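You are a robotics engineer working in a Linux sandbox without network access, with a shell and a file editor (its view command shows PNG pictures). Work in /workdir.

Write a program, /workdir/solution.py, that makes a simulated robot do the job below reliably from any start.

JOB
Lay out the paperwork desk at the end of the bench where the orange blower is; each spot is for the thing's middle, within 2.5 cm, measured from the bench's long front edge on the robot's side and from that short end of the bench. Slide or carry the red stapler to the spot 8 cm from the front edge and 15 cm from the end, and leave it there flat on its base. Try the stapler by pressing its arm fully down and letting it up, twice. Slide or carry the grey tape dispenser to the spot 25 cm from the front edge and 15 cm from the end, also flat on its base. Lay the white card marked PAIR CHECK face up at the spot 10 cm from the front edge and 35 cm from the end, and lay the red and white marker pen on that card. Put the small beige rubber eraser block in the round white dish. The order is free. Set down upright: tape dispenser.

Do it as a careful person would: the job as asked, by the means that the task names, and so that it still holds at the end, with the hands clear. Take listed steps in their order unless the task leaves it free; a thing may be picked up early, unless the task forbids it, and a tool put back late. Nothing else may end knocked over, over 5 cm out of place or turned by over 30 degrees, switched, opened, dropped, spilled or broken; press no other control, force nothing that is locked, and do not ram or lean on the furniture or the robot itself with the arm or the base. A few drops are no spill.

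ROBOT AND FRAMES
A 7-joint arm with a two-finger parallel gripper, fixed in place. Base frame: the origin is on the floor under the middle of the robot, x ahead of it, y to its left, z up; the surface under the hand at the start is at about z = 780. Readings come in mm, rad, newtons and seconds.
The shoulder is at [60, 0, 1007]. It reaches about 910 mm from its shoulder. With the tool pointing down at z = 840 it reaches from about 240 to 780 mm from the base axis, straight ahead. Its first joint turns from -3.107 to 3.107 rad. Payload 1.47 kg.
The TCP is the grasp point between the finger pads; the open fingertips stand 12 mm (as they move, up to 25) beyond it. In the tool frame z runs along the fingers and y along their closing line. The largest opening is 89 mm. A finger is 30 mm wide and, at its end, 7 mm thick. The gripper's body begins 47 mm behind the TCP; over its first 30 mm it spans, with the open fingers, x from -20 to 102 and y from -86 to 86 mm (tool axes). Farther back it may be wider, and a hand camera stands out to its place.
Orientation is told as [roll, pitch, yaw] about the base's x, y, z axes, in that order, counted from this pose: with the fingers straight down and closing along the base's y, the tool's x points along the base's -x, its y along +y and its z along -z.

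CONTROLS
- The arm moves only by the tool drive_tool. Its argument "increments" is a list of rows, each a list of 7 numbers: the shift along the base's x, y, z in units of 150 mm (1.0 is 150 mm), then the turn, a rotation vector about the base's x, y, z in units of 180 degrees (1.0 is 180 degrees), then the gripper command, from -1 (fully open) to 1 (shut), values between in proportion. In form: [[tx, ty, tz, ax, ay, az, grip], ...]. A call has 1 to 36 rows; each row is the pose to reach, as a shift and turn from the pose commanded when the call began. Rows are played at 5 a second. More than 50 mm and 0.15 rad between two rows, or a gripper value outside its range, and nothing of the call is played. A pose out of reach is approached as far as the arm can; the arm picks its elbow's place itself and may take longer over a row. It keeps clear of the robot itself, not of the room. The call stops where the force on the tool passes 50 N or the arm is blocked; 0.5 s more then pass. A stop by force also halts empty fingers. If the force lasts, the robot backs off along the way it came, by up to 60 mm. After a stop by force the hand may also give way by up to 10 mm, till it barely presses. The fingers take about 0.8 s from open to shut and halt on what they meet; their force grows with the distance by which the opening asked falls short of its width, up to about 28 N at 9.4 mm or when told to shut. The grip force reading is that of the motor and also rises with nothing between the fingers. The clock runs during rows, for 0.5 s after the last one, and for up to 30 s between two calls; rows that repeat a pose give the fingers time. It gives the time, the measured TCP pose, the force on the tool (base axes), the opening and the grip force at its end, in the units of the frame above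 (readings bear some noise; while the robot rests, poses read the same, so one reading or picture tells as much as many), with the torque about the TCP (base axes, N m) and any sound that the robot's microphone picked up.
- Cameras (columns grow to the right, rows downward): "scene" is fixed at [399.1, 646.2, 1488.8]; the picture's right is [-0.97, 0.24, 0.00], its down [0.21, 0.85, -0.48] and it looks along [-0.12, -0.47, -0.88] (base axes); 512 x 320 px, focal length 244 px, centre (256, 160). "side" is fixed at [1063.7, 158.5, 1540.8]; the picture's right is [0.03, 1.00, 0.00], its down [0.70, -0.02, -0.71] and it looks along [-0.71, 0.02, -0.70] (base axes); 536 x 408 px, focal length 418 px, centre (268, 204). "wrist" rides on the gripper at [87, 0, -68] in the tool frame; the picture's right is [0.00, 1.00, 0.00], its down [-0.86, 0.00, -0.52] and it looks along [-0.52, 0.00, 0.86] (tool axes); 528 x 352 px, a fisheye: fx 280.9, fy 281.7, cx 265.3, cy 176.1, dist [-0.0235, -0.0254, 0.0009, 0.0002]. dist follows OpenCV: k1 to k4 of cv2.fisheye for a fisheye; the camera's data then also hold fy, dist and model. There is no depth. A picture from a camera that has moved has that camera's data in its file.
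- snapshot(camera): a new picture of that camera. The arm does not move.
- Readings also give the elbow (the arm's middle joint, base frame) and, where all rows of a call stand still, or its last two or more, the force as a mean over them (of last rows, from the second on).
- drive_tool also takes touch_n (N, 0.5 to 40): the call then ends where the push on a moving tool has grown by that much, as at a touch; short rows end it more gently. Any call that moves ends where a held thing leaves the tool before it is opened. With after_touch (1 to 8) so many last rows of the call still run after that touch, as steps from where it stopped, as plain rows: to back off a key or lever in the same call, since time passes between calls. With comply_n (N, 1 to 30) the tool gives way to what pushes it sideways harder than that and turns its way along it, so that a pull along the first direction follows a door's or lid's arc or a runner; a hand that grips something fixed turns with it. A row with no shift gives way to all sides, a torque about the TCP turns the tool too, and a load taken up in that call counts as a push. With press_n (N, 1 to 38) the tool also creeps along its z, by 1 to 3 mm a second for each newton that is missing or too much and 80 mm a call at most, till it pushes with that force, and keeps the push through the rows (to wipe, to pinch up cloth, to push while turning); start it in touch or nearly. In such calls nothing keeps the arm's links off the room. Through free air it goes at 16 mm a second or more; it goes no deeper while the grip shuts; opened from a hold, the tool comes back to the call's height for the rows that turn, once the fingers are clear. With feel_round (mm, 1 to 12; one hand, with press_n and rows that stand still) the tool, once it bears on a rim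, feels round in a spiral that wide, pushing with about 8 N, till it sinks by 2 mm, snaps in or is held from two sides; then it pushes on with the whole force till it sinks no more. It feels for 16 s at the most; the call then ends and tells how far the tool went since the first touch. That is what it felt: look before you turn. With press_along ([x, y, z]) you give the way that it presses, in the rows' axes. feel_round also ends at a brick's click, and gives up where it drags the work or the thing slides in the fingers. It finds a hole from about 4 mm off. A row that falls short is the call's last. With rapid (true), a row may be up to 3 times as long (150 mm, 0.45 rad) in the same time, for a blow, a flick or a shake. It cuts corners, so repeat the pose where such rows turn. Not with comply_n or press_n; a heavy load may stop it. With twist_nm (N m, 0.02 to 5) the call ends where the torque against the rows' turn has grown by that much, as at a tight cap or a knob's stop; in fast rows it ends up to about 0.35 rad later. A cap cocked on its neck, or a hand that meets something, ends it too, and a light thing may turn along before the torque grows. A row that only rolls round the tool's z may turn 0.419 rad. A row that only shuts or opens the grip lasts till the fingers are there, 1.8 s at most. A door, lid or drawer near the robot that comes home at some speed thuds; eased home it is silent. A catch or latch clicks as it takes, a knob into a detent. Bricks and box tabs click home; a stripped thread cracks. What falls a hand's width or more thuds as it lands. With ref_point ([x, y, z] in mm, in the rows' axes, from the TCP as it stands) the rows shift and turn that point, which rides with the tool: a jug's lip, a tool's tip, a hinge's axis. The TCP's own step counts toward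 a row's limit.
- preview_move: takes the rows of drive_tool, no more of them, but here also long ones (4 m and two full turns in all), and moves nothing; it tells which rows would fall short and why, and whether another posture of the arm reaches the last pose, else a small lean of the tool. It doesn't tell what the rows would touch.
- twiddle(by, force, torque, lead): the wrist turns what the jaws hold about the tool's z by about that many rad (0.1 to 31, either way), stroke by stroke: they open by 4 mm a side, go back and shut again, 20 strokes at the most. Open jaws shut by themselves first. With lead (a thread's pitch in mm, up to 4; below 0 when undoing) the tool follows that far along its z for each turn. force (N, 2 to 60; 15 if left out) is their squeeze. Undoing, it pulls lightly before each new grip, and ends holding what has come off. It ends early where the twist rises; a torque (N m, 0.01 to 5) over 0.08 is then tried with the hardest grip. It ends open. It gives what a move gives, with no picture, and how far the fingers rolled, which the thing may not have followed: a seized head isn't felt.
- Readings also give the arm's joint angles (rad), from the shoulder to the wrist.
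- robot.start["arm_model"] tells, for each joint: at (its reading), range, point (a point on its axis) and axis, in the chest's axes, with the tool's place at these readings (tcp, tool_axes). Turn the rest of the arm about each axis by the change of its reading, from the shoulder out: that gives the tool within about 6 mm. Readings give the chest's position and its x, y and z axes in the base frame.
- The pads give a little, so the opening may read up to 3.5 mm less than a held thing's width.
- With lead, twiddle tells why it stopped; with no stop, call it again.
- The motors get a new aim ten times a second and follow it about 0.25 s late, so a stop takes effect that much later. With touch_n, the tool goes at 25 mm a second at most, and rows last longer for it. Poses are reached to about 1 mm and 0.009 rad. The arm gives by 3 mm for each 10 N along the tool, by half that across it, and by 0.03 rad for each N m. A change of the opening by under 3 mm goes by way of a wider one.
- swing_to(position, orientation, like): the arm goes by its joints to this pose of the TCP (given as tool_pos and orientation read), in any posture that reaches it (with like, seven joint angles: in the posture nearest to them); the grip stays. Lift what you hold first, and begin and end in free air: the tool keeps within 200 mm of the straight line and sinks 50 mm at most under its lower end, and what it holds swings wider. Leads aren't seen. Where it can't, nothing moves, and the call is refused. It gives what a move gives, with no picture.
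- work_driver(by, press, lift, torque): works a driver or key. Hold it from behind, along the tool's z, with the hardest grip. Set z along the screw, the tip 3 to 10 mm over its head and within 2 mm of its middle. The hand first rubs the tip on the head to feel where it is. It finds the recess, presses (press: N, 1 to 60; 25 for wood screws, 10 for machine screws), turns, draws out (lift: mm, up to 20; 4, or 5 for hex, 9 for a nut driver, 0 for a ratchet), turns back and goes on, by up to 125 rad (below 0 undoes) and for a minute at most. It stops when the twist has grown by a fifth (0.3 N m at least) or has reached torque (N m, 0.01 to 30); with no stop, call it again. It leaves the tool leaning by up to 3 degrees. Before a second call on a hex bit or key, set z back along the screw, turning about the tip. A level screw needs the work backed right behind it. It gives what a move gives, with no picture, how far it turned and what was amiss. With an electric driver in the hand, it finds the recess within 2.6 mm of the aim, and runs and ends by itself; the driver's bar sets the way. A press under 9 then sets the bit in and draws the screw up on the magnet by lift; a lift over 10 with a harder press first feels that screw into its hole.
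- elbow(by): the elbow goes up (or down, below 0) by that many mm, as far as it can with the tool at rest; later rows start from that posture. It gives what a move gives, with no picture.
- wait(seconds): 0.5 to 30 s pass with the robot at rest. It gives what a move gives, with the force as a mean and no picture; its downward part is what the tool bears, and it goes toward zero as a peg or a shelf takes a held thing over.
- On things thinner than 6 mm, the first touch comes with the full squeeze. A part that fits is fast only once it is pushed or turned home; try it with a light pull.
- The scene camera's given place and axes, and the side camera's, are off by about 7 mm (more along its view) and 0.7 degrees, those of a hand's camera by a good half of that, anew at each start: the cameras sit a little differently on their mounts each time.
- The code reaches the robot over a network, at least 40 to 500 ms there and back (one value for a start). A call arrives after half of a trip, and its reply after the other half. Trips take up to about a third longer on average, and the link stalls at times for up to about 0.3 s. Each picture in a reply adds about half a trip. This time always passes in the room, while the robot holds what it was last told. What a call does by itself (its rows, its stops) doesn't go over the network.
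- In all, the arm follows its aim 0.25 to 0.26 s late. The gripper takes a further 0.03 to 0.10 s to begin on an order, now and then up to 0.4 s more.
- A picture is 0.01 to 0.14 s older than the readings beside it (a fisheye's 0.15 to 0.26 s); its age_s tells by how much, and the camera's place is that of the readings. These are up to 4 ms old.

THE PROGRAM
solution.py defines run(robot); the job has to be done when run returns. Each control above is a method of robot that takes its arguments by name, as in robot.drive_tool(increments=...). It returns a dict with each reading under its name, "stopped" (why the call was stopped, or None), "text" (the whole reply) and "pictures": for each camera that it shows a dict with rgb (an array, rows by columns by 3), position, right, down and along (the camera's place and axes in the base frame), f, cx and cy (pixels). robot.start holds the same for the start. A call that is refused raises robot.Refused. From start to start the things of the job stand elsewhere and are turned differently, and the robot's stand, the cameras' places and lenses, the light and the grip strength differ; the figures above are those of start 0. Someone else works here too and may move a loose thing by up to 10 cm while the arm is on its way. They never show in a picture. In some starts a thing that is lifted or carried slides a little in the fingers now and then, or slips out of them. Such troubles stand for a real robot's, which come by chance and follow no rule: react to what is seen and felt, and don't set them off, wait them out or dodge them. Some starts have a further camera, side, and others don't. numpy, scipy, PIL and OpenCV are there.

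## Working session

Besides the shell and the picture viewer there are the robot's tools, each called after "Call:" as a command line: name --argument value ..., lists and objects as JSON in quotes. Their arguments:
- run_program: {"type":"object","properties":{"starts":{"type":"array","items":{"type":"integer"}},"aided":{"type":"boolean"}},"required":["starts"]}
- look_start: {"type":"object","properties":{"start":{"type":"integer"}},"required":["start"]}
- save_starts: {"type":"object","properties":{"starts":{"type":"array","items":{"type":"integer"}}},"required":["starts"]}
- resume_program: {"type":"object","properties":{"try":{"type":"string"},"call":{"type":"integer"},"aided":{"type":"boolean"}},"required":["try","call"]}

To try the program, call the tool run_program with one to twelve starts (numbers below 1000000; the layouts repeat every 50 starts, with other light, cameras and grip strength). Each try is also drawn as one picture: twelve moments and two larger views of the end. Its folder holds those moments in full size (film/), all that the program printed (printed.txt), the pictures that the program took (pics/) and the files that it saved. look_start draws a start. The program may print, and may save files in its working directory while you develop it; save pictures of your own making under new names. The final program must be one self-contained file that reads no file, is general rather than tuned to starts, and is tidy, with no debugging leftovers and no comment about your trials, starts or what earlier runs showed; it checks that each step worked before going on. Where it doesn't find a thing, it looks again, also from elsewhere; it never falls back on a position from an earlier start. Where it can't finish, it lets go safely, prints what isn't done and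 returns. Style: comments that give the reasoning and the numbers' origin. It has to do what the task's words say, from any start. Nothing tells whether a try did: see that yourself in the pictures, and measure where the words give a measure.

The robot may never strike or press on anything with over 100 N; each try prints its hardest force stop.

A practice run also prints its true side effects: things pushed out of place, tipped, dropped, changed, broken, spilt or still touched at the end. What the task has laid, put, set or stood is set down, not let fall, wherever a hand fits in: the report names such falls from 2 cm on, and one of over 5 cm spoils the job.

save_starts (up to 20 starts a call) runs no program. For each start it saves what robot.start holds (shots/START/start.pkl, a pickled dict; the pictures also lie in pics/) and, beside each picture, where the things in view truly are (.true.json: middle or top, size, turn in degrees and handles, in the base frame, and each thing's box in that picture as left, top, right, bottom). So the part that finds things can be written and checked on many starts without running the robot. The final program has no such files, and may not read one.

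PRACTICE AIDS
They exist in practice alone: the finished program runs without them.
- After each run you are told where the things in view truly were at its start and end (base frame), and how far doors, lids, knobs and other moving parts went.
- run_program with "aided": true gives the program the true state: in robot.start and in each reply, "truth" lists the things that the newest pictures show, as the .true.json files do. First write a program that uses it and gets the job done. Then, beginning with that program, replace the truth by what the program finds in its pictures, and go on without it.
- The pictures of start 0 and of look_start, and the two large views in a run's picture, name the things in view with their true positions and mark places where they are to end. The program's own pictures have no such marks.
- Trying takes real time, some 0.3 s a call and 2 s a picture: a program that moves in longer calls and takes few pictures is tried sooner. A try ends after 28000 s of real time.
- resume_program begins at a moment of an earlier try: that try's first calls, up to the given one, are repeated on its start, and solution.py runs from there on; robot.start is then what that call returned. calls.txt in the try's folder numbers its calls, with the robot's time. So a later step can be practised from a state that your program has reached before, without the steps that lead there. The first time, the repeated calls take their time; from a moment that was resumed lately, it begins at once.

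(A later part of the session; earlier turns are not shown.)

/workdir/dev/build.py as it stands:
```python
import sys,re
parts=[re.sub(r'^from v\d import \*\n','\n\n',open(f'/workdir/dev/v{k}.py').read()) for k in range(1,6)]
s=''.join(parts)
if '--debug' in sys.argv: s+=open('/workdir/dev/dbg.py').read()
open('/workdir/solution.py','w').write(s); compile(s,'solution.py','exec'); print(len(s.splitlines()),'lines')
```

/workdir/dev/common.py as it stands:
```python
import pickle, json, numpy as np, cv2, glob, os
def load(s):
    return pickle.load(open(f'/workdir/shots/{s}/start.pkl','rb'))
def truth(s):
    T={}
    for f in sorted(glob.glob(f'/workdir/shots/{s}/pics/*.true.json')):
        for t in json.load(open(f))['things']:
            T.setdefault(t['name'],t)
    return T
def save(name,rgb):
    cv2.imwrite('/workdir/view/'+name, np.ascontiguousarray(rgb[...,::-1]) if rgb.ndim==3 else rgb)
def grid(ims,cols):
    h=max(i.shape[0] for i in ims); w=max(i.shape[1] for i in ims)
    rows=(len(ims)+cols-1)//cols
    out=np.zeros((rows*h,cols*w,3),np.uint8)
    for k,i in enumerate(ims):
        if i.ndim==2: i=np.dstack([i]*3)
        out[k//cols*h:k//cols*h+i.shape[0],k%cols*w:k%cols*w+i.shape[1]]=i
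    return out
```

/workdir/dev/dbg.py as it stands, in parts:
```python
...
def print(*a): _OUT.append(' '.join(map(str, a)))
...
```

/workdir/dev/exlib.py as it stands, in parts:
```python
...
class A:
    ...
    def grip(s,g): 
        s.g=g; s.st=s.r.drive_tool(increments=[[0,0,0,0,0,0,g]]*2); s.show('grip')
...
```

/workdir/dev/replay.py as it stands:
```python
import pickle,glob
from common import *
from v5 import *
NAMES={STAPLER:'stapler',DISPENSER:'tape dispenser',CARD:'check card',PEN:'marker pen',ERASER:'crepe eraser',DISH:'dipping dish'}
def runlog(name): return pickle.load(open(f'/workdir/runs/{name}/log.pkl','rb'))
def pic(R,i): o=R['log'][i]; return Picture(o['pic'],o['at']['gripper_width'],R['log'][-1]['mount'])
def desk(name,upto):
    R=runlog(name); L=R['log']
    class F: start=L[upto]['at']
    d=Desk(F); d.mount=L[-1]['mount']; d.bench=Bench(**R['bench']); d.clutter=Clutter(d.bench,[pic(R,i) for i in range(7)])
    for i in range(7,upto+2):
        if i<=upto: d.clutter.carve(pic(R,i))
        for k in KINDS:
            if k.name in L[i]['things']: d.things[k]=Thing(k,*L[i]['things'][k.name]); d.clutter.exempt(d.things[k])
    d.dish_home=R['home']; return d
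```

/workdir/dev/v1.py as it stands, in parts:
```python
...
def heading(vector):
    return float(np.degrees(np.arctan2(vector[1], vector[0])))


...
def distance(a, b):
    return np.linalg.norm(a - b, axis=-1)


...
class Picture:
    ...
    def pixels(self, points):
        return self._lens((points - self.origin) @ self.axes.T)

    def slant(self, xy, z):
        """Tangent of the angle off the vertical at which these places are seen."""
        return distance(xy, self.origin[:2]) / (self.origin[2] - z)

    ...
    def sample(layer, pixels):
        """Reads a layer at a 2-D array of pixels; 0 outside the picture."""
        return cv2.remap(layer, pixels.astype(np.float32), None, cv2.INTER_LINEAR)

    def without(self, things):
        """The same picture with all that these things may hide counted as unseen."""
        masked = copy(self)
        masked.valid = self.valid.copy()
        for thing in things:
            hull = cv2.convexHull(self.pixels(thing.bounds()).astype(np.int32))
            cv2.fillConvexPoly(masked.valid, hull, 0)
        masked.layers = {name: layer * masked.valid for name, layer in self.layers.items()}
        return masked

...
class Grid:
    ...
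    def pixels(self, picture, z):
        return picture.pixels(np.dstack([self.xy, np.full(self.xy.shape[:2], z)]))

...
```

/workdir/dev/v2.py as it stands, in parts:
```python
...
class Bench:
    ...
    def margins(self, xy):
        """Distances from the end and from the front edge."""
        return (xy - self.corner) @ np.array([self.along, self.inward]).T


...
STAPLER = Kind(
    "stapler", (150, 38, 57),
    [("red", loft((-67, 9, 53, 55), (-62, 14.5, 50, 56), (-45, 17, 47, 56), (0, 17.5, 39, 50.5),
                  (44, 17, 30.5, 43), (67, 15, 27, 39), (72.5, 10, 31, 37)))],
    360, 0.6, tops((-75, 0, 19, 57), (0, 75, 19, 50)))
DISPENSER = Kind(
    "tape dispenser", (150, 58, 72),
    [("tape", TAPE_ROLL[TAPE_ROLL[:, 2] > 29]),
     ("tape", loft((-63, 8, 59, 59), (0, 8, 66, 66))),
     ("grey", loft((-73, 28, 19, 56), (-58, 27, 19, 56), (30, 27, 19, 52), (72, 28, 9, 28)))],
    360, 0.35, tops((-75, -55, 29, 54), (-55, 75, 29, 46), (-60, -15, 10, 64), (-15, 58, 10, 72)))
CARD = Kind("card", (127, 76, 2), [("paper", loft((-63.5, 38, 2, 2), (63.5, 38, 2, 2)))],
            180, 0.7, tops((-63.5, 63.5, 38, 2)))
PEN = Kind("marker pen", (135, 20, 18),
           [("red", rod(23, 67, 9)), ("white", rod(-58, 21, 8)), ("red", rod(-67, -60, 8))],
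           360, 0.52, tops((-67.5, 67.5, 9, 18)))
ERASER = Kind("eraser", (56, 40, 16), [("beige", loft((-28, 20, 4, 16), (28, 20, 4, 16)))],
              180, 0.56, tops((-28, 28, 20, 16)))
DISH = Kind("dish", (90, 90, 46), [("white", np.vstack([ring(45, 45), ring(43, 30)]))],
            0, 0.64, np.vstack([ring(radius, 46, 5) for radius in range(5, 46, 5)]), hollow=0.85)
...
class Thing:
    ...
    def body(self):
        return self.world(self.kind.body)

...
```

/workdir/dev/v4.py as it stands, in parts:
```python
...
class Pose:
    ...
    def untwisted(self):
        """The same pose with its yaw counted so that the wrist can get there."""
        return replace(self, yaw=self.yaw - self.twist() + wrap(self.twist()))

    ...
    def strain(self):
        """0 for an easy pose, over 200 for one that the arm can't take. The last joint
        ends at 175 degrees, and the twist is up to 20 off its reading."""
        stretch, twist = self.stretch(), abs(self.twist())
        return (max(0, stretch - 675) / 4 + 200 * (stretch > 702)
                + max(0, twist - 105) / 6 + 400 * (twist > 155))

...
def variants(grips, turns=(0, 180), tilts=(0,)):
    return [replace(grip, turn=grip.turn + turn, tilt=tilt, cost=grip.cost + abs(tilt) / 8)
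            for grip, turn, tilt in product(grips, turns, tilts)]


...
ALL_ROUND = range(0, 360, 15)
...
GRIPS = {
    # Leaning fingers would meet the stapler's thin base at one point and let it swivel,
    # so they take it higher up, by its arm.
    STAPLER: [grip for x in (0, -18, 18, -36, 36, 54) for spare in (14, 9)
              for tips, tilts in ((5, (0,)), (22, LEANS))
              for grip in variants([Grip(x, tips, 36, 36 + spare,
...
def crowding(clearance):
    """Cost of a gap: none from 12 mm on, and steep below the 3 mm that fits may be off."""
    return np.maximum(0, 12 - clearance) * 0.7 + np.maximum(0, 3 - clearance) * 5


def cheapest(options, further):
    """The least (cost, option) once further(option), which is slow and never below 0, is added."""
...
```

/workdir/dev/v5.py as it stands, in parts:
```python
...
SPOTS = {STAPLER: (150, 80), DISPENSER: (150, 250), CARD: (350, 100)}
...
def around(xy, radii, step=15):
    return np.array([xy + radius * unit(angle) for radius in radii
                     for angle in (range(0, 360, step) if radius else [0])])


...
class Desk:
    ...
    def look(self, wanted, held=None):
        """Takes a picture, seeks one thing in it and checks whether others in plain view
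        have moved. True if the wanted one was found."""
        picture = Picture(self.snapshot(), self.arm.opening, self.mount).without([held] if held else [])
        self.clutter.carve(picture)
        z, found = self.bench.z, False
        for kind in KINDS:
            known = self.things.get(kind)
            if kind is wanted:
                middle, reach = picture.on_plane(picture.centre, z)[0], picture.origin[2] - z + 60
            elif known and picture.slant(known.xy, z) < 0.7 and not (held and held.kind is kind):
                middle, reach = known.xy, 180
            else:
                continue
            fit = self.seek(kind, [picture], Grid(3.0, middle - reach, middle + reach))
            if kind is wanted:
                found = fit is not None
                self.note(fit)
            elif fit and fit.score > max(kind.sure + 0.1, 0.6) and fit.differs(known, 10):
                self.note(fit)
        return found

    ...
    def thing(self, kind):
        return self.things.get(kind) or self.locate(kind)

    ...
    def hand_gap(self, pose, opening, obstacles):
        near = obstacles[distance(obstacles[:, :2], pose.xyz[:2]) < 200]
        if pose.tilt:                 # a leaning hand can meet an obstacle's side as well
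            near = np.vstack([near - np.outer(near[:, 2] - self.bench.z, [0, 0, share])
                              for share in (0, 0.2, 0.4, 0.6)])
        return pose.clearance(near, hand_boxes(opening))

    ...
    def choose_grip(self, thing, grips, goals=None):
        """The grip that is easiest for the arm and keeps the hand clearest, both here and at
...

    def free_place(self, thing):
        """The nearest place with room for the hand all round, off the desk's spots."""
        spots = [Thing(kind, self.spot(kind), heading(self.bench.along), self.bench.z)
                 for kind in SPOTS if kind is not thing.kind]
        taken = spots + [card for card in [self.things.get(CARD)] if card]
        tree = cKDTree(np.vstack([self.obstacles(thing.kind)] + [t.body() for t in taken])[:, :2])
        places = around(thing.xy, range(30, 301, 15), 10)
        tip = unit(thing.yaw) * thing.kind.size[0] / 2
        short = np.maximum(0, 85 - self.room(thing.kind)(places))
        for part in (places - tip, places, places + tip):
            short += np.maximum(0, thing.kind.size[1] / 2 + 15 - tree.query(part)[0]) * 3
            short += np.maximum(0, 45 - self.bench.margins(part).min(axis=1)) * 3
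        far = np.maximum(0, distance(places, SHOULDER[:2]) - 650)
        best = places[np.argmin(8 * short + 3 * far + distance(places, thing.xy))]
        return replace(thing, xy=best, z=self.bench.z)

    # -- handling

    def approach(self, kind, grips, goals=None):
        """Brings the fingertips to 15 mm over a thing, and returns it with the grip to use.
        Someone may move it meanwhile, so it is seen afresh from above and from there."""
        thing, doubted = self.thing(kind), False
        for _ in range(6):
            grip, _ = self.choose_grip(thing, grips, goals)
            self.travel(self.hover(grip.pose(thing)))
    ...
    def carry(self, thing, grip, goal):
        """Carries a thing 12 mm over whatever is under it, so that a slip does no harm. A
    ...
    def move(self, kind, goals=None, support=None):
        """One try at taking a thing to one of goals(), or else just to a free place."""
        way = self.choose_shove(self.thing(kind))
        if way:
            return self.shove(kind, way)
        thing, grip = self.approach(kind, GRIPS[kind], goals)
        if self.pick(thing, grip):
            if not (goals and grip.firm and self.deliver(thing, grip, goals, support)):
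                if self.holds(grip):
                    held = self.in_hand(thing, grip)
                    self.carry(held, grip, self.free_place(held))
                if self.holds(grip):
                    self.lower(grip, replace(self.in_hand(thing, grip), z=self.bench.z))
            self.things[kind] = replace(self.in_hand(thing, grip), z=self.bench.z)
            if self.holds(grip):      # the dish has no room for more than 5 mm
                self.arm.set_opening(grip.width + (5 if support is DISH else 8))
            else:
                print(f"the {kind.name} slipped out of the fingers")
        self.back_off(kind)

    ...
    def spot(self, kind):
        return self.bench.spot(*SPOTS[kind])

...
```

```bash
cd /workdir/dev; python - <<'E'
s=open('v5.py').read()
a=s.index("    def free_place(self"); b=s.index("    # -- handling")
s=s[:a]+'''    def free_place(self, thing, grip, waiting):
        """The nearest place where a held thing can be let go and later gripped in the best
        way. If it has to wait there, that is off the desk's spots as well."""
        obstacles = self.obstacles(thing.kind)
        taken = [self.things[CARD]] if CARD in self.things else []
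        if waiting:
            taken += [Thing(kind, self.spot(kind), heading(self.bench.along), self.bench.z)
                      for kind in SPOTS if kind is not thing.kind]
        tree = cKDTree(np.vstack([obstacles] + [other.body() for other in taken])[:, :2])
        options = []
        for xy in around(thing.xy, range(30, 331, 15)):
            there = replace(thing, xy=xy, z=self.bench.z)
            plan = there.body()[::3, :2]
            options.append((distance(xy, thing.xy) / 20 + 3 * crowding(tree.query(plan)[0].min() - 8)
                            + 3 * max(0, 30 - self.bench.margins(plan).min()), there))

        def awkward(there, grip, spare):
            pose = grip.pose(there).untwisted()
            return pose.strain() + crowding(self.hand_gap(pose, grip.opening, obstacles) - spare)

        return cheapest(options, lambda there: awkward(there, grip, 0) + min(
            awkward(there, best, 10) for best in variants(GRIPS[thing.kind][:1])))[1]

'''+s[b:]
s=s.replace("self.carry(held, grip, self.free_place(held))","self.carry(held, grip, self.free_place(held, grip, waiting=not goals))")
s=s.replace('''            elif known and picture.slant(known.xy, z) < 0.7 and not (held and held.kind is kind):
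''','''            elif known and picture.shows(known) and not (held and held.kind is kind):
''')
open('v5.py','w').write(s)
s=open('v1.py').read()
s=s.replace('''    def without(self, things):''','''    def shows(self, thing):
        """Whether a thing would be in plain view: steeply from above, and nearly all of it."""
        return (self.slant(thing.xy, thing.z) < 0.7
                and self.sample(self.valid, self.pixels(thing.body())[None]).mean() > 0.85)

    def without(self, things):''')
open('v1.py','w').write(s)
E
cat > t21.py <<'E'
from replay import *
import time
for n,i in (('020_start114',7),('020_start114',10),('013_start17',7),('013_start20',7),('014_start22',7),('015_start65',7),('020_start119',7)):
    d=desk(n,i); B=d.bench; e=d.things[ERASER]
    goals=lambda:[Thing(ERASER,d.things[DISH].xy,y,B.z+14) for y in ALL_ROUND]
    g,gap=d.choose_grip(e,GRIPS[ERASER],goals); s=f'{n} {B.margins(e.xy).round()} firm {g.firm} gap {gap:.0f}'
    for w in (False,True):
        t0=time.time(); f=d.free_place(e,g,w); dt=time.time()-t0; d.things[ERASER]=f; g2,gap2=d.choose_grip(f,GRIPS[ERASER],goals); d.things[ERASER]=e
        s+=f' -> {B.margins(f.xy).round()} firm {g2.firm} gap {gap2:.0f} {dt:.1f}s'
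    for K in (STAPLER,DISPENSER,PEN):
        t=d.things[K]; g,_=d.choose_grip(t,GRIPS[K]); t0=time.time(); f=d.free_place(t,g,True); s+=f' | {B.margins(t.xy).round()}>{B.margins(f.xy).round()} {time.time()-t0:.0f}s'
    print(s)
E
python t21.py
```

```text
020_start114 [232. 351.] firm False gap 6 -> [232. 291.] firm True gap 21 0.1s -> [232. 171.] firm True gap 20 0.1s | [570.  68.]>[585.  94.] 0s | [737. 190.]>[745. 161.] 0s | [350. 231.]>[324. 216.] 0s
020_start114 [214. 326.] firm False gap 12 -> [229. 300.] firm True gap 15 0.1s -> [214. 131.] firm True gap 16 0.2s | [570.  68.]>[585.  94.] 0s | [737. 190.]>[745. 161.] 0s | [350. 231.]>[324. 216.] 0s
013_start17 [231. 350.] firm False gap 5 -> [231. 275.] firm True gap 29 0.1s -> [231. 170.] firm True gap 29 0.1s | [491.  53.]>[517.  68.] 0s | [735. 225.]>[735. 150.] 0s | [344. 242.]>[319. 227.] 0s
013_start20 [167. 358.] firm False gap 4 -> [222. 155.] firm True gap 28 0.2s -> [222. 155.] firm True gap 28 0.1s | [453.  68.]>[511.  53.] 0s | [693. 183.]>[678. 157.] 0s | [305. 238.]>[320. 212.] 0s
014_start22 [132. 330.] firm True gap 7 -> [210. 285.] firm True gap 22 0.2s -> [229. 161.] firm True gap 22 0.1s | [594.  29.]>[724.  64.] 0s | [610. 135.]>[625. 161.] 0s | [315. 200.]>[289. 185.] 0s
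015_start65 [ 89. 260.] firm True gap 3 -> [134. 260.] firm True gap 16 0.1s -> [112. 173.] firm True gap 48 0.1s | [609.  62.]>[699.  62.] 0s | [583. 141.]>[733. 142.] 0s | [370. 245.]>[344. 230.] 0s
020_start119 [176. 319.] firm True gap 4 -> [ 74. 292.] firm True gap 22 0.1s -> [223. 145.] firm True gap 28 0.1s | [695.  70.]>[669.  55.] 0s | [731. 191.]>[774. 180.] 0s | [350. 232.]>[324. 217.] 0s
```

```bash
cd /workdir/dev; python build.py --debug
```

```text
1707 lines
```

Call:
run_program --starts '[114,59,166,227,73,128,279,158]' --aided true

```text
start 114: the program ran to its end; ended at 448 s after 202 calls; force stops 0; side effects: none; picture: runs/021_start114/film.png
truly, at the start (base frame, mm): stapler middle [484.0, 35.0, 796.0], turned -45.0 degrees; bench end top [325.0, 340.0, 780.0], turned -45.0 degrees; stapler arm middle [485.0, 34.0, 821.0], turned to -0.0 degrees (shut 0.0, open 9.0); tape dispenser middle [690.0, 2.0, 816.0], turned -45.0 degrees; check card middle [587.0, 119.0, 781.0], turned -45.0 degrees; marker pen middle [445.0, 304.0, 789.0], turned -45.0 degrees; crepe eraser middle [445.0, 474.0, 788.0], turned -45.0 degrees; dip dish top [310.0, 453.0, 788.0], turned 23.0 degrees; parcel scale tare button middle [554.0, 314.0, 799.0], slid to -0.0 (shut 0.0, open 2.0); dipping dish middle [310.0, 453.0, 803.0], turned 23.0 degrees; ankle strap middle [678.0, 238.0, 843.0]; parcel scale middle [576.0, 414.0, 789.0], turned -45.0 degrees
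truly, at the end (base frame, mm): stapler middle [198.0, 340.0, 796.0], turned -45.0 degrees; bench end top [325.0, 340.0, 780.0], turned -45.0 degrees; stapler arm middle [199.0, 339.0, 821.0], turned to -0.0 degrees (shut 0.0, open 9.0); tape dispenser middle [332.0, 476.0, 816.0], turned -45.0 degrees; check card middle [354.0, 216.0, 781.0], turned -44.0 degrees; marker pen middle [354.0, 213.0, 791.0], turned -44.0 degrees; crepe eraser middle [272.0, 426.0, 796.0], turned -45.0 degrees; dip dish top [275.0, 423.0, 788.0], turned 23.0 degrees; dipping dish middle [275.0, 423.0, 803.0], turned 23.0 degrees; heat dial middle [426.0, 617.0, 840.0], turned to -45.0 degrees (shut -45.0, open 45.0); blower switch middle [480.0, 566.0, 836.0], turned to -12.0 degrees (shut -12.0, open 12.0); parcel scale tare button middle [554.0, 314.0, 799.0], slid to -0.0 (shut 0.0, open 2.0); parcel scale middle [576.0, 414.0, 789.0], turned -45.0 degrees; blower head middle [514.0, 656.0, 945.0], turned to -0.0 degrees (shut -30.0, open 25.0); hot-air blower middle [491.0, 633.0, 872.0], turned -45.0 degrees; short end of the ankle strap middle [629.0, 235.0, 866.0]
truly, parts that move: stapler arm turns from 0 (shut) to 9 (open) degrees: -0 at the start, -0 to 9 on the way, -0 at the end; parcel scale tare button slides from 0 (shut) to 2 (open) mm: -0 at the start, -0 to -0 on the way, -0 at the end; heat dial turns from -45 (shut) to 45 (open) degrees: -45 at the start, -45 to -45 on the way, -45 at the end; blower switch turns from -12 (shut) to 12 (open) degrees: -12 at the start, -12 to -12 on the way, -12 at the end; blower head turns from -30 (shut) to 25 (open) degrees: -0 at the start, -0 to -0 on the way, -0 at the end; silver left shoe ankle chain turns from -70 (shut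) to 70 (open) degrees: 0 at the start, 0 to 0 on the way, 0 at the end; silver right shoe ankle chain turns from -70 (shut) to 70 (open) degrees: 0 at the start, 0 to 0 on the way, 0 at the end; top drawer slides from 0 (shut) to 315 (open) mm: 0 at the start, 0 to 0 on the way, 0 at the end
erase erase tape stapl stapl dish card card card pen <the desk is laid out> | STOPs 0
off: [0, 21, 3] pen 3 eraser 4 dish 46
cpu 22 pictures 48

start 59: the program ran to its end; ended at 419 s after 188 calls; force stops 1, the hardest at 50 N; side effects: none; picture: runs/021_start59/film.png
truly, at the start (base frame, mm): stapler middle [532.0, -100.0, 796.0], turned -45.0 degrees; bench end top [290.0, 304.0, 780.0], turned -45.0 degrees; stapler arm middle [533.0, -101.0, 821.0], turned to -0.0 degrees (shut 0.0, open 9.0); tape dispenser middle [567.0, -17.0, 816.0], turned -45.0 degrees; check card middle [452.0, 131.0, 781.0], turned -45.0 degrees; marker pen middle [432.0, 240.0, 789.0], turned 126.0 degrees; crepe eraser middle [301.0, 279.0, 788.0], turned -131.0 degrees; dip dish top [235.0, 478.0, 788.0], turned 56.0 degrees; short end of the ankle strap middle [657.0, 138.0, 866.0]; short end of the ankle strap middle [594.0, 199.0, 866.0]; ankle strap middle [705.0, 135.0, 841.0]; ankle strap middle [643.0, 202.0, 843.0]; silver right shoe ankle chain middle [686.0, 188.0, 827.0], turned to 0.0 degrees (shut -70.0, open 70.0); silver left shoe ankle chain middle [663.0, 212.0, 827.0], turned to 0.0 degrees (shut -70.0, open 70.0); right party shoe middle [740.0, 196.0, 834.0], turned -48.0 degrees
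truly, at the end (base frame, mm): stapler middle [161.0, 308.0, 796.0], turned -46.0 degrees; bench end top [290.0, 304.0, 780.0], turned -45.0 degrees; stapler arm middle [162.0, 307.0, 821.0], turned to -0.0 degrees (shut 0.0, open 9.0); tape dispenser middle [282.0, 426.0, 816.0], turned 5.0 degrees; check card middle [319.0, 179.0, 781.0], turned -45.0 degrees; marker pen middle [319.0, 181.0, 791.0], turned 135.0 degrees; crepe eraser middle [220.0, 505.0, 796.0], turned -135.0 degrees; dip dish top [220.0, 504.0, 788.0], turned 56.0 degrees; dipping dish middle [220.0, 504.0, 803.0], turned 56.0 degrees; heat dial middle [391.0, 582.0, 840.0], turned to -45.0 degrees (shut -45.0, open 45.0); blower switch middle [445.0, 530.0, 836.0], turned to -12.0 degrees (shut -12.0, open 12.0); blower head middle [479.0, 621.0, 945.0], turned to -0.0 degrees (shut -30.0, open 25.0); hot-air blower middle [456.0, 598.0, 872.0], turned -45.0 degrees; parcel scale middle [541.0, 379.0, 789.0], turned -45.0 degrees; parcel scale tare button middle [519.0, 279.0, 799.0], slid to -0.0 (shut 0.0, open 2.0)
truly, parts that move: stapler arm turns from 0 (shut) to 9 (open) degrees: -0 at the start, -0 to 9 on the way, -0 at the end; silver right shoe ankle chain turns from -70 (shut) to 70 (open) degrees: 0 at the start, 0 to 0 on the way, 0 at the end; silver left shoe ankle chain turns from -70 (shut) to 70 (open) degrees: 0 at the start, 0 to 0 on the way, 0 at the end; heat dial turns from -45 (shut) to 45 (open) degrees: -45 at the start, -45 to -45 on the way, -45 at the end; blower head turns from -30 (shut) to 25 (open) degrees: -0 at the start, -0 to -0 on the way, -0 at the end; blower switch turns from -12 (shut) to 12 (open) degrees: -12 at the start, -12 to -12 on the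 way, -12 at the end; parcel scale tare button slides from 0 (shut) to 2 (open) mm: -0 at the start, -0 to -0 on the way, -0 at the end
erase tape <the tape dispenser sags in the fingers> tape stapl stapl card card card pen <the desk is laid out> | STOPs 1
off: [4, 2, 2] pen 2 eraser 1 dish 30
cpu 21 pictures 45

start 166: the program ran to its end; ended at 311 s after 155 calls; force stops 0; side effects: none; picture: runs/021_start166/film.png
truly, at the start (base frame, mm): stapler middle [544.0, -7.0, 796.0], turned -45.0 degrees; bench end top [360.0, 375.0, 780.0], turned -45.0 degrees; stapler arm middle [545.0, -8.0, 821.0], turned to -0.0 degrees (shut 0.0, open 9.0); tape dispenser middle [747.0, -20.0, 816.0], turned -45.0 degrees; check card middle [503.0, 224.0, 781.0], turned -45.0 degrees; marker pen middle [509.0, 317.0, 789.0], turned 138.0 degrees; crepe eraser middle [268.0, 511.0, 788.0], turned -33.0 degrees; dip dish top [427.0, 498.0, 788.0], turned 41.0 degrees; dipping dish middle [427.0, 498.0, 803.0], turned 41.0 degrees; parcel scale tare button middle [590.0, 350.0, 799.0], slid to -0.0 (shut 0.0, open 2.0)
truly, at the end (base frame, mm): stapler middle [235.0, 376.0, 796.0], turned -45.0 degrees; bench end top [360.0, 375.0, 780.0], turned -45.0 degrees; stapler arm middle [236.0, 375.0, 821.0], turned to -0.0 degrees (shut 0.0, open 9.0); tape dispenser middle [355.0, 497.0, 816.0], turned -45.0 degrees; check card middle [391.0, 250.0, 781.0], turned -48.0 degrees; marker pen middle [393.0, 252.0, 791.0], turned 132.0 degrees; crepe eraser middle [448.0, 521.0, 796.0], turned -45.0 degrees; dip dish top [449.0, 519.0, 788.0], turned 40.0 degrees; dipping dish middle [449.0, 519.0, 803.0], turned 40.0 degrees; blower switch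 middle [516.0, 601.0, 836.0], turned to -12.0 degrees (shut -12.0, open 12.0); heat dial middle [461.0, 653.0, 840.0], turned to -45.0 degrees (shut -45.0, open 45.0); blower head middle [550.0, 691.0, 945.0], turned to -0.0 degrees (shut -30.0, open 25.0); hot-air blower middle [527.0, 668.0, 872.0], turned -45.0 degrees; parcel scale middle [611.0, 449.0, 789.0], turned -45.0 degrees; parcel scale tare button middle [590.0, 350.0, 799.0], slid to -0.0 (shut 0.0, open 2.0); short end of the ankle strap middle [664.0, 270.0, 866.0]
truly, parts that move: stapler arm turns from 0 (shut) to 9 (open) degrees: -0 at the start, -0 to 9 on the way, -0 at the end; parcel scale tare button slides from 0 (shut) to 2 (open) mm: -0 at the start, -0 to -0 on the way, -0 at the end; heat dial turns from -45 (shut) to 45 (open) degrees: -45 at the start, -45 to -45 on the way, -45 at the end; silver left shoe ankle chain turns from -70 (shut) to 70 (open) degrees: 0 at the start, 0 to 0 on the way, 0 at the end; silver right shoe ankle chain turns from -70 (shut) to 70 (open) degrees: 0 at the start, 0 to 0 on the way, 0 at the end; blower head turns from -30 (shut) to 25 (open) degrees: -0 at the start, -0 to -0 on the way, -0 at the end; blower switch turns from -12 (shut) to 12 (open) degrees: -12 at the start, -12 to -12 on the way, -12 at the end; top drawer slides from 0 (shut) to 315 (open) mm: 0 at the start, 0 to 0 on the way, 0 at the end
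erase tape stapl stapl card pen <the desk is laid out> | STOPs 0
off: [2, 3, 4] pen 3 eraser 2 dish 30
cpu 18 pictures 38

start 227: the program ran to its end; ended at 476 s after 200 calls; force stops 0; side effects: blower head was changed; picture: runs/021_start227/film.png
truly, at the start (base frame, mm): stapler middle [580.0, -86.0, 796.0], turned -45.0 degrees; bench end top [325.0, 339.0, 780.0], turned -45.0 degrees; stapler arm middle [581.0, -87.0, 821.0], turned to -0.0 degrees (shut 0.0, open 9.0); tape dispenser middle [624.0, -23.0, 816.0], turned -45.0 degrees; check card middle [617.0, 97.0, 781.0], turned -45.0 degrees; marker pen middle [445.0, 304.0, 789.0], turned -45.0 degrees; crepe eraser middle [376.0, 252.0, 788.0], turned 177.0 degrees; dip dish top [308.0, 497.0, 788.0], turned 20.0 degrees; short end of the ankle strap middle [693.0, 173.0, 866.0]; short end of the ankle strap middle [629.0, 234.0, 866.0]
truly, at the end (base frame, mm): stapler middle [199.0, 340.0, 796.0], turned -45.0 degrees; bench end top [325.0, 339.0, 780.0], turned -45.0 degrees; stapler arm middle [200.0, 339.0, 821.0], turned to -0.0 degrees (shut 0.0, open 9.0); tape dispenser middle [313.0, 455.0, 816.0], turned -5.0 degrees; check card middle [356.0, 214.0, 781.0], turned -42.0 degrees; marker pen middle [356.0, 212.0, 791.0], turned -41.0 degrees; crepe eraser middle [312.0, 531.0, 796.0], turned -179.0 degrees; dip dish top [311.0, 531.0, 788.0], turned 21.0 degrees; dipping dish middle [311.0, 531.0, 803.0], turned 21.0 degrees; heat dial middle [426.0, 617.0, 840.0], turned to -45.0 degrees (shut -45.0, open 45.0); blower switch middle [480.0, 565.0, 836.0], turned to -12.0 degrees (shut -12.0, open 12.0); blower head middle [514.0, 656.0, 944.0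], turned to -25.5 degrees (shut -30.0, open 25.0); hot-air blower middle [491.0, 633.0, 872.0], turned -45.0 degrees; parcel scale middle [576.0, 414.0, 789.0], turned -45.0 degrees; parcel scale tare button middle [554.0, 314.0, 799.0], slid to -0.0 (shut 0.0, open 2.0); short end of the ankle strap middle [629.0, 234.0, 866.0]
truly, parts that move: stapler arm turns from 0 (shut) to 9 (open) degrees: -0 at the start, -0 to 9 on the way, -0 at the end; heat dial turns from -45 (shut) to 45 (open) degrees: -45 at the start, -45 to -45 on the way, -45 at the end; blower switch turns from -12 (shut) to 12 (open) degrees: -12 at the start, -12 to -12 on the way, -12 at the end; blower head turns from -30 (shut) to 25 (open) degrees: -0 at the start, -25.5 to -0 on the way, -25.5 at the end; parcel scale tare button slides from 0 (shut) to 2 (open) mm: -0 at the start, -0 to -0 on the way, -0 at the end; silver left shoe ankle chain turns from -70 (shut) to 70 (open) degrees: 0 at the start, 0 to 0 on the way, 0 at the end; silver right shoe ankle chain turns from -70 (shut) to 70 (open) degrees: 0 at the start, 0 to 0 on the way, 0 at the end
erase tape stapl stapl dish card card card card pen <the desk is laid out> | STOPs 0
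off: [2, 6, 4] pen 2 eraser 1 dish 34
cpu 22 pictures 49

start 73: the program ran to its end; ended at 405 s after 171 calls; force stops 0; side effects: none; picture: runs/021_start73/film.png
truly, at the start (base frame, mm): stapler middle [428.0, 154.0, 796.0], turned -45.0 degrees; bench end top [290.0, 375.0, 780.0], turned -45.0 degrees; stapler arm middle [429.0, 153.0, 821.0], turned to -0.0 degrees (shut 0.0, open 9.0); tape dispenser middle [643.0, 45.0, 816.0], turned -45.0 degrees; check card middle [517.0, 171.0, 781.0], turned -45.0 degrees; marker pen middle [410.0, 340.0, 789.0], turned -45.0 degrees; crepe eraser middle [339.0, 435.0, 788.0], turned 170.0 degrees; dip dish top [247.0, 550.0, 788.0], turned 165.0 degrees; short end of the ankle strap middle [594.0, 270.0, 866.0]; ankle strap middle [705.0, 206.0, 841.0]; ankle strap middle [643.0, 273.0, 843.0]; silver right shoe ankle chain middle [686.0, 259.0, 827.0], turned to 0.0 degrees (shut -70.0, open 70.0); silver left shoe ankle chain middle [663.0, 283.0, 827.0], turned to 0.0 degrees (shut -70.0, open 70.0); parcel scale tare button middle [519.0, 350.0, 799.0], slid to -0.0 (shut 0.0, open 2.0); right party shoe middle [740.0, 267.0, 834.0], turned -48.0 degrees; left party shoe middle [669.0, 337.0, 834.0], turned -41.0 degrees
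truly, at the end (base frame, mm): stapler middle [163.0, 376.0, 796.0], turned -45.0 degrees; bench end top [290.0, 375.0, 780.0], turned -45.0 degrees; stapler arm middle [164.0, 375.0, 821.0], turned to -0.0 degrees (shut 0.0, open 9.0); tape dispenser middle [281.0, 496.0, 816.0], turned -5.0 degrees; check card middle [320.0, 250.0, 781.0], turned -48.0 degrees; marker pen middle [319.0, 249.0, 791.0], turned -48.0 degrees; crepe eraser middle [239.0, 583.0, 796.0], turned 165.0 degrees; dip dish top [238.0, 583.0, 788.0], turned 165.0 degrees; dipping dish middle [238.0, 583.0, 803.0], turned 165.0 degrees; heat dial middle [391.0, 653.0, 840.0], turned to -45.0 degrees (shut -45.0, open 45.0); blower switch middle [445.0, 601.0, 836.0], turned to -12.0 degrees (shut -12.0, open 12.0); blower head middle [479.0, 691.0, 945.0], turned to -0.0 degrees (shut -30.0, open 25.0); hot-air blower middle [456.0, 668.0, 872.0], turned -45.0 degrees; parcel scale middle [541.0, 449.0, 789.0], turned -45.0 degrees; parcel scale tare button middle [519.0, 350.0, 799.0], slid to -0.0 (shut 0.0, open 2.0)
truly, parts that move: stapler arm turns from 0 (shut) to 9 (open) degrees: -0 at the start, -0 to 9 on the way, -0 at the end; silver right shoe ankle chain turns from -70 (shut) to 70 (open) degrees: 0 at the start, 0 to 0 on the way, 0 at the end; silver left shoe ankle chain turns from -70 (shut) to 70 (open) degrees: 0 at the start, 0 to 0 on the way, 0 at the end; parcel scale tare button slides from 0 (shut) to 2 (open) mm: -0 at the start, -0 to -0 on the way, -0 at the end; heat dial turns from -45 (shut) to 45 (open) degrees: -45 at the start, -45 to -45 on the way, -45 at the end; blower switch turns from -12 (shut) to 12 (open) degrees: -12 at the start, -12 to -12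 on the way, -12 at the end; blower head turns from -30 (shut) to 25 (open) degrees: -0 at the start, -0 to -0 on the way, -0 at the end
erase tape stapl stapl card card card pen <the desk is laid out> | STOPs 0
off: [1, 2, 3] pen 1 eraser 1 dish 34
cpu 19 pictures 42

start 128: the program ran to its end; ended at 736 s after 276 calls; force stops 0; side effects: none; picture: runs/021_start128/film.png
truly, at the start (base frame, mm): stapler middle [483.0, 1.0, 796.0], turned -45.0 degrees; bench end top [325.0, 339.0, 780.0], turned -45.0 degrees; stapler arm middle [484.0, 0.0, 821.0], turned to -0.0 degrees (shut 0.0, open 9.0); tape dispenser middle [652.0, 41.0, 816.0], turned -45.0 degrees; check card middle [523.0, 156.0, 781.0], turned -45.0 degrees; marker pen middle [474.0, 293.0, 789.0], turned 125.0 degrees; crepe eraser middle [281.0, 503.0, 788.0], turned 55.0 degrees; dip dish top [325.0, 594.0, 788.0], turned -45.0 degrees; parcel scale tare button middle [554.0, 314.0, 799.0], slid to -0.0 (shut 0.0, open 2.0); short end of the ankle strap middle [629.0, 234.0, 866.0]; parcel scale middle [576.0, 414.0, 789.0], turned -45.0 degrees; blower switch middle [480.0, 565.0, 836.0], turned to -12.0 degrees (shut -12.0, open 12.0); ankle strap middle [679.0, 237.0, 843.0]; blower head middle [514.0, 656.0, 945.0], turned to -0.0 degrees (shut -30.0, open 25.0); heat dial middle [426.0, 617.0, 840.0], turned to -45.0 degrees (shut -45.0, open 45.0); left party shoe middle [705.0, 302.0, 834.0], turned -41.0 degrees
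truly, at the end (base frame, mm): stapler middle [483.0, 1.0, 796.0], turned -45.0 degrees; bench end top [325.0, 339.0, 780.0], turned -45.0 degrees; stapler arm middle [484.0, 0.0, 821.0], turned to -0.0 degrees (shut 0.0, open 9.0); tape dispenser middle [652.0, 41.0, 816.0], turned -45.0 degrees; check card middle [523.0, 156.0, 781.0], turned -45.0 degrees; marker pen middle [474.0, 293.0, 789.0], turned 125.0 degrees; crepe eraser middle [281.0, 503.0, 788.0], turned 55.0 degrees; dip dish top [325.0, 594.0, 788.0], turned -45.0 degrees; blower switch middle [480.0, 565.0, 836.0], turned to -12.0 degrees (shut -12.0, open 12.0); blower head middle [514.0, 656.0, 945.0], turned to -0.0 degrees (shut -30.0, open 25.0); heat dial middle [426.0, 617.0, 840.0], turned to -45.0 degrees (shut -45.0, open 45.0); dipping dish middle [325.0, 594.0, 803.0], turned -45.0 degrees; hot-air blower middle [491.0, 633.0, 872.0], turned -45.0 degrees; parcel scale middle [576.0, 414.0, 789.0], turned -45.0 degrees; parcel scale tare button middle [554.0, 314.0, 799.0], slid to -0.0 (shut 0.0, open 2.0); short end of the ankle strap middle [629.0, 234.0, 866.0]
truly, parts that move: stapler arm turns from 0 (shut) to 9 (open) degrees: -0 at the start, -0 to -0 on the way, -0 at the end; parcel scale tare button slides from 0 (shut) to 2 (open) mm: -0 at the start, -0 to -0 on the way, -0 at the end; blower switch turns from -12 (shut) to 12 (open) degrees: -12 at the start, -12 to -12 on the way, -12 at the end; blower head turns from -30 (shut) to 25 (open) degrees: -0 at the start, -0 to -0 on the way, -0 at the end; heat dial turns from -45 (shut) to 45 (open) degrees: -45 at the start, -45 to -45 on the way, -45 at the end; silver left shoe ankle chain turns from -70 (shut) to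 70 (open) degrees: 0 at the start, 0 to 0 on the way, 0 at the end; silver right shoe ankle chain turns from -70 (shut) to 70 (open) degrees: 0 at the start, 0 to 0 on the way, 0 at the end; print key slides from 0 (shut) to 2 (open) mm: -0 at the start, -0 to -0 on the way, -0 at the end
erase NF[7]eras NF[9]eras NF[10]eras NF[11]eras NF[13]eras NF[15]eras NF[16]eras NF[17]eras NF[19]eras NF[20]eras NF[21]eras NF[22]eras NF[23]eras NF[25]eras NF[26]eras NF[28]eras NF[29]eras <there is no room for the hand at the eraser> NF[31]disp NF[32]disp NF[33]disp NF[34]disp NF[35]disp <the tape dispenser is nowhere to be seen> NF[36]stap NF[37]stap NF[38]stap NF[39]stap NF[40]stap <the stapler is nowhere to be seen> stapl NF[41]stap NF[42]stap NF[43]stap NF[44]stap NF[45]stap <the stapler  | STOPs 0
off: [442, 535, 179] pen 145 eraser 101 dish 0
cpu 71 pictures 139

start 279: the program ran to its end; ended at 342 s after 145 calls; force stops 0; side effects: none; picture: runs/021_start279/film.png
truly, at the start (base frame, mm): stapler middle [659.0, 2.0, 796.0], turned -45.0 degrees; bench end top [360.0, 375.0, 780.0], turned -45.0 degrees; stapler arm middle [660.0, 1.0, 821.0], turned to -0.0 degrees (shut 0.0, open 9.0); tape dispenser middle [690.0, 57.0, 816.0], turned -45.0 degrees; check card middle [516.0, 208.0, 781.0], turned -45.0 degrees; marker pen middle [450.0, 346.0, 789.0], turned 135.0 degrees; crepe eraser middle [405.0, 540.0, 788.0], turned -167.0 degrees; dip dish top [285.0, 571.0, 788.0], turned -179.0 degrees; short end of the ankle strap middle [664.0, 270.0, 866.0]; parcel scale tare button middle [590.0, 350.0, 799.0], slid to -0.0 (shut 0.0, open 2.0); short end of the ankle strap middle [728.0, 209.0, 866.0]; ankle strap middle [714.0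, 273.0, 843.0]
truly, at the end (base frame, mm): stapler middle [234.0, 376.0, 796.0], turned -45.0 degrees; bench end top [360.0, 375.0, 780.0], turned -45.0 degrees; stapler arm middle [235.0, 375.0, 821.0], turned to -0.0 degrees (shut 0.0, open 9.0); tape dispenser middle [351.0, 496.0, 816.0], turned 75.0 degrees; check card middle [391.0, 250.0, 781.0], turned -46.0 degrees; marker pen middle [391.0, 250.0, 791.0], turned 134.0 degrees; crepe eraser middle [286.0, 568.0, 796.0], turned 165.0 degrees; dip dish top [285.0, 569.0, 788.0], turned -179.0 degrees; dipping dish middle [285.0, 569.0, 803.0], turned -179.0 degrees; heat dial middle [461.0, 653.0, 840.0], turned to -45.0 degrees (shut -45.0, open 45.0); blower switch middle [516.0, 601.0, 836.0], turned to -12.0 degrees (shut -12.0, open 12.0); blower head middle [550.0, 691.0, 945.0], turned to -0.0 degrees (shut -30.0, open 25.0); hot-air blower middle [527.0, 668.0, 872.0], turned -45.0 degrees; parcel scale middle [611.0, 449.0, 789.0], turned -45.0 degrees; parcel scale tare button middle [590.0, 350.0, 799.0], slid to -0.0 (shut 0.0, open 2.0)
truly, parts that move: stapler arm turns from 0 (shut) to 9 (open) degrees: -0 at the start, -0 to 9 on the way, -0 at the end; parcel scale tare button slides from 0 (shut) to 2 (open) mm: -0 at the start, -0 to -0 on the way, -0 at the end; heat dial turns from -45 (shut) to 45 (open) degrees: -45 at the start, -45 to -45 on the way, -45 at the end; silver left shoe ankle chain turns from -70 (shut) to 70 (open) degrees: 0 at the start, 0 to 0 on the way, 0 at the end; silver right shoe ankle chain turns from -70 (shut) to 70 (open) degrees: 0 at the start, 0 to 0 on the way, 0 at the end; blower head turns from -30 (shut) to 25 (open) degrees: -0 at the start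, -0 to -0 on the way, -0 at the end; blower switch turns from -12 (shut) to 12 (open) degrees: -12 at the start, -12 to -12 on the way, -12 at the end; top drawer slides from 0 (shut) to 315 (open) mm: 0 at the start, 0 to 0 on the way, 0 at the end
erase tape stapl stapl card card pen <the desk is laid out> | STOPs 0
off: [2, 2, 4] pen 0 eraser 1 dish 2
cpu 19 pictures 36

start 158: the program ran to its end; ended at 919 s after 551 calls; force stops 0; side effects: none; picture: runs/021_start158/film.png
truly, at the start (base frame, mm): stapler middle [387.0, 108.0, 796.0], turned -45.0 degrees; bench end top [290.0, 304.0, 780.0], turned -45.0 degrees; stapler arm middle [388.0, 107.0, 821.0], turned to -0.0 degrees (shut 0.0, open 9.0); tape dispenser middle [571.0, -19.0, 816.0], turned -45.0 degrees; check card middle [488.0, 120.0, 781.0], turned -45.0 degrees; marker pen middle [380.0, 281.0, 789.0], turned 138.0 degrees; crepe eraser middle [366.0, 456.0, 788.0], turned 157.0 degrees; dip dish top [234.0, 527.0, 788.0], turned -137.0 degrees; short end of the ankle strap middle [594.0, 199.0, 866.0]; parcel scale tare button middle [519.0, 279.0, 799.0], slid to -0.0 (shut 0.0, open 2.0); ankle strap middle [643.0, 202.0, 843.0]; silver left shoe ankle chain middle [663.0, 212.0, 827.0], turned to 0.0 degrees (shut -70.0, open 70.0); left party shoe middle [669.0, 266.0, 834.0], turned -41.0 degrees; parcel scale middle [541.0, 379.0, 789.0], turned -45.0 degrees; silver right shoe ankle chain middle [686.0, 188.0, 827.0], turned to 0.0 degrees (shut -70.0, open 70.0); ankle strap middle [705.0, 135.0, 841.0]
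truly, at the end (base frame, mm): stapler middle [161.0, 305.0, 796.0], turned -45.0 degrees; bench end top [290.0, 304.0, 780.0], turned -45.0 degrees; stapler arm middle [162.0, 304.0, 821.0], turned to -0.0 degrees (shut 0.0, open 9.0); tape dispenser middle [280.0, 427.0, 816.0], turned -15.0 degrees; check card middle [317.0, 179.0, 781.0], turned -46.0 degrees; marker pen middle [318.0, 180.0, 791.0], turned 133.0 degrees; crepe eraser middle [234.0, 527.0, 796.0], turned 165.0 degrees; dip dish top [234.0, 527.0, 788.0], turned -138.0 degrees; dipping dish middle [234.0, 527.0, 803.0], turned -138.0 degrees; heat dial middle [391.0, 582.0, 840.0], turned to -45.0 degrees (shut -45.0, open 45.0); blower switch middle [445.0, 530.0, 836.0], turned to -12.0 degrees (shut -12.0, open 12.0); blower head middle [479.0, 621.0, 945.0], turned to -0.0 degrees (shut -30.0, open 25.0); hot-air blower middle [456.0, 598.0, 872.0], turned -45.0 degrees; parcel scale middle [541.0, 379.0, 789.0], turned -45.0 degrees; parcel scale tare button middle [519.0, 279.0, 799.0], slid to -0.0 (shut 0.0, open 2.0)
truly, parts that move: stapler arm turns from 0 (shut) to 9 (open) degrees: -0 at the start, -0 to 9 on the way, -0 at the end; parcel scale tare button slides from 0 (shut) to 2 (open) mm: -0 at the start, -0 to -0 on the way, -0 at the end; silver left shoe ankle chain turns from -70 (shut) to 70 (open) degrees: 0 at the start, 0 to 0 on the way, 0 at the end; silver right shoe ankle chain turns from -70 (shut) to 70 (open) degrees: 0 at the start, 0 to 0 on the way, 0 at the end; heat dial turns from -45 (shut) to 45 (open) degrees: -45 at the start, -45 to -45 on the way, -45 at the end; blower switch turns from -12 (shut) to 12 (open) degrees: -12 at the start, -12 to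 -12 on the way, -12 at the end; blower head turns from -30 (shut) to 25 (open) degrees: -0 at the start, -0 to -0 on the way, -0 at the end
erase erase <the hand doesn't get at the eraser> tape <the hand doesn't get at the eraser> stapl stapl <touched something on the way down to the stapler> stapl NF[49]stap NF[51]stap stapl NF[54]stap NF[56]stap stapl NF[59]stap NF[61]stap stapl NF[64]stap NF[66]stap stapl NF[69]stap NF[71]stap stapl NF[74]stap NF[76]stap stapl <the hand doesn't get at the stapler> card card pen erase erase erase erase tape stapl stapl stapl stapl stapl NF[142]stap NF[144]stap <the desk is laid out> | STOPs 0
off: [2, 4, 3] pen 1 eraser 0 dish 0
cpu 61 pictures 152
```

```bash
cd /workdir; echo == 59; grep -n "" runs/021_start59/dbg.txt | grep -B10 -A14 "STOP" | cut -c1-230; echo == 128; head -40 runs/021_start128/dbg.txt | cut -c1-150
```

```text
== 59
160:about to lay the card on its spot
161:      #139 t316 drive r4 uv[420, 107] h159.9 rpy[0, 0, -135] w89.1 F[-0.01, 0.0, 0.22] j3 -0.1   
162:    fit[29] card [420, 106] yaw135 s1.00 err [-0.7  0.5] -0 z1
163:      #141 t319 drive r3 uv[420, 107] h159.9 rpy[0, 0, -135] w0.0 F[-0.11, -0.03, 0.19] j3 -0.1   
164:      #142 t320 drive r4 uv[420, 105] h160.8 rpy[0, 0, -135] w0.0 F[0.26, 0.18, 0.03] j3 -0.1   
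165:      #143 t326 drive r26 uv[419, 105] h41.6 rpy[0, 0, -135] w0.0 F[-0.01, -0.3, 0.23] j3 -0.1 {'touch_n': 2.5}  
166:    fit[30] card [421, 106] yaw135 s0.99 err [-0.2  0.1] -0 z1
167:   approach ('card', 'x=0 tips=2 width=0 opening=0 cost=0 turn=-270 tilt=0 y=0 firm=1', 'clear', 60.8)
168:      #145 t330 drive r12 uv[419, 106] h26.8 rpy[0, 0, -135] w0.0 F[1.1, -0.3, 0.2] j3 -0.1 {'touch_n': 3} TOUCH 
169:      #146 t331 drive r4 uv[420, 107] h26.3 rpy[0, 0, -135] w0.0 F[-4.15, -1.29, 11.83] j3 -0.1 {'press_n': 12}  
170:      #147 t334 drive r13 uv[366, 105] h26.8 rpy[1, 0, -135] w0.0 F[-0.5, 0.0, 1.0] j3 -0.0 {'press_n': 12} STOP stopped in row 11: the force on the tool passed its limit at 50 N (the readings are from after the stop); the  
171:      #148 t336 drive r8 uv[366, 103] h160.9 rpy[0, 0, -135] w0.0 F[-0.24, 0.19, 0.53] j3 -0.0   
172:      #149 t339 drive r3 uv[366, 103] h160.7 rpy[0, 0, -135] w88.6 F[0.3, 0.0, -0.11] j3 -0.0   
173:    fit[31] card [370, 106] yaw135 s1.00 err [-0.6 -0.4] 0 z1
174:about to lay the card on its spot
175:      #151 t341 drive r4 uv[371, 107] h159.7 rpy[0, 0, -135] w88.6 F[0.2, 0.04, -0.45] j3 -0.0   
176:    fit[32] card [370, 106] yaw135 s1.00 err [-0.7 -0.3] 0 z1
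177:      #153 t344 drive r3 uv[371, 107] h159.7 rpy[0, 0, -135] w0.2 F[0.31, 0.05, -0.05] j3 -0.0   
178:      #154 t346 drive r4 uv[370, 106] h160.7 rpy[0, 0, -135] w0.2 F[-0.14, 0.25, -0.24] j3 -0.0   
179:      #155 t352 drive r26 uv[370, 106] h41.1 rpy[0, 0, -135] w0.2 F[0.21, 0.27, 0.0] j3 -0.0 {'touch_n': 2.5}  
180:    fit[33] card [371, 106] yaw135 s0.96 err [-0.4 -0.6] 0 z1
181:   approach ('card', 'x=0 tips=2 width=0 opening=0 cost=0 turn=-270 tilt=0 y=0 firm=1', 'clear', 60.8)
182:      #157 t355 drive r12 uv[370, 107] h26.6 rpy[0, 0, -135] w0.2 F[-0.2, 1.1, 0.1] j3 -0.0 {'touch_n': 3} TOUCH 
183:      #158 t357 drive r4 uv[370, 107] h26.7 rpy[0, 0, -135] w0.2 F[-4.12, -2.14, 11.84] j3 -0.0 {'press_n': 12}  
184:      #159 t359 drive r6 uv[350, 102] h26.2 rpy[0, 1, -135] w0.2 F[3.02, -2.94, 11.25] j3 0.0 {'press_n': 12}  
== 128
      #1 t1 drive r3 uvNone h297.2 rpy[0, 0, 0] w88.6 F[-0.12, 0.07, -0.02] j3 0.0   
      #2 t4 swing r0 uvNone h297.2 rpy[0, 30, -115] w88.6 F[-0.9, 0.4, -1.3] j3 0.6   
      #3 t5 drive r3 uvNone h298.4 rpy[0, 30, -115] w88.6 F[0.28, 0.03, 0.12] j3 0.6   
      #5 t8 drive r10 uvNone h297.4 rpy[0, 30, -150] w88.6 F[0.35, -0.39, -0.47] j3 0.4   
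      #7 t11 drive r10 uvNone h298.5 rpy[0, 30, 175] w88.6 F[0.26, -0.25, 0.13] j3 0.1   
      #9 t14 drive r14 uv[641, 188] h266.3 rpy[0, 30, -162] w88.6 F[0.63, -0.17, 0.16] j3 0.4   
      #11 t18 drive r14 uv[374, 179] h281.8 rpy[0, 15, 143] w88.6 F[-0.34, 0.16, 0.31] j3 0.3   
      #13 t23 drive r21 uv[170, 312] h317.2 rpy[0, 30, -127] w88.6 F[-0.02, 0.01, -0.33] j3 0.6   
      #15 t28 drive r21 uv[194, 120] h268.5 rpy[0, 10, -37] w88.6 F[-0.08, -0.35, 0.02] j3 1.2   
    fit[6] dish [50, 191] yaw0 s0.65 err [-5.1 -5.7] 0 z23
    fit[6] marker pen [347, 42] yaw125 s0.55 err [-5.9 -2.1] 0 z9
about to put the eraser in the dish
    fit[7] marker pen [357, 42] yaw124 s0.72 err [ 2.  -8.8] -1 z9
    NOT FOUND[7] eraser
      #18 t41 drive r36 uv[594, 181] h267.6 rpy[0, 28, -149] w88.6 F[0.25, 0.26, 0.12] j3 0.5   
      #19 t43 drive r7 uv[639, 188] h267.4 rpy[0, 30, -162] w88.6 F[0.14, -0.23, 0.05] j3 0.4   
    fit[8] eraser [947, 9] yaw141 s0.59 err [ 645.8 -599.6] 86 z8
   choose_shove ('eraser', 0)
      #21 t51 drive r22 uv[881, -180] h161.1 rpy[0, 48, -129] w88.6 F[-0.14, -0.22, -0.06] j3 1.0   
    NOT FOUND[9] eraser
      #23 t54 drive r10 uv[845, -83] h196.5 rpy[1, 30, -141] w88.6 F[-0.05, 0.2, -0.24] j3 0.7   
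    NOT FOUND[10] eraser
      #25 t59 drive r23 uv[819, -37] h197.9 rpy[0, 30, 129] w88.6 F[0.0, 0.01, -0.12] j3 -0.0   
    NOT FOUND[11] eraser
      #27 t66 drive r27 uv[641, 188] h267.3 rpy[0, 30, -162] w88.6 F[0.03, 0.18, 0.15] j3 0.4   
    fit[12] eraser [845, 368] yaw136 s0.68 err [ 780.8 -251.6] 81 z8
      #29 t74 drive r27 uv[593, 90] h160.1 rpy[0, 12, 137] w88.6 F[-0.17, 0.2, -0.27] j3 0.2   
    NOT FOUND[13] eraser
      #31 t82 drive r33 uv[662, 116] h198.0 rpy[0, 30, -122] w88.6 F[0.0, 0.08, 0.26] j3 0.8   
    fit[14] eraser [1001, 305] yaw48 s0.64 err [ 867.4 -395.7] -7 z8
      #33 t92 drive r35 uv[652, -20] h160.5 rpy[0, 0, 138] w88.6 F[-0.01, 0.18, 0.01] j3 0.3   
    NOT FOUND[15] eraser
      #35 t100 drive r36 uv[742, 43] h192.9 rpy[0, 27, -139] w88.6 F[-0.22, 0.23, -0.11] j3 0.7   
      #36 t102 drive r7 uv[734, 34] h198.1 rpy[0, 30, -130] w88.6 F[0.18, -0.15, -0.02] j3 0.8   
    NOT FOUND[16] eraser
      #38 t109 drive r33 uv[705, 63] h197.7 rpy[0, 30, 140] w88.6 F[-0.25, 0.01, 0.01] j3 -0.0   
    NOT FOUND[17] eraser
      #40 t113 drive r17 uv[641, 188] h267.0 rpy[0, 30, -162] w88.6 F[0.35, 0.06, -0.18] j3 0.4   
    fit[18] eraser [844, 368] yaw135 s0.68 err [ 780.1 -251.4] 80 z8
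      #42 t122 drive r25 uv[591, 91] h159.8 rpy[0, 12, 135] w88.6 F[-0.27, -0.05, -0.12] j3 0.1   
```

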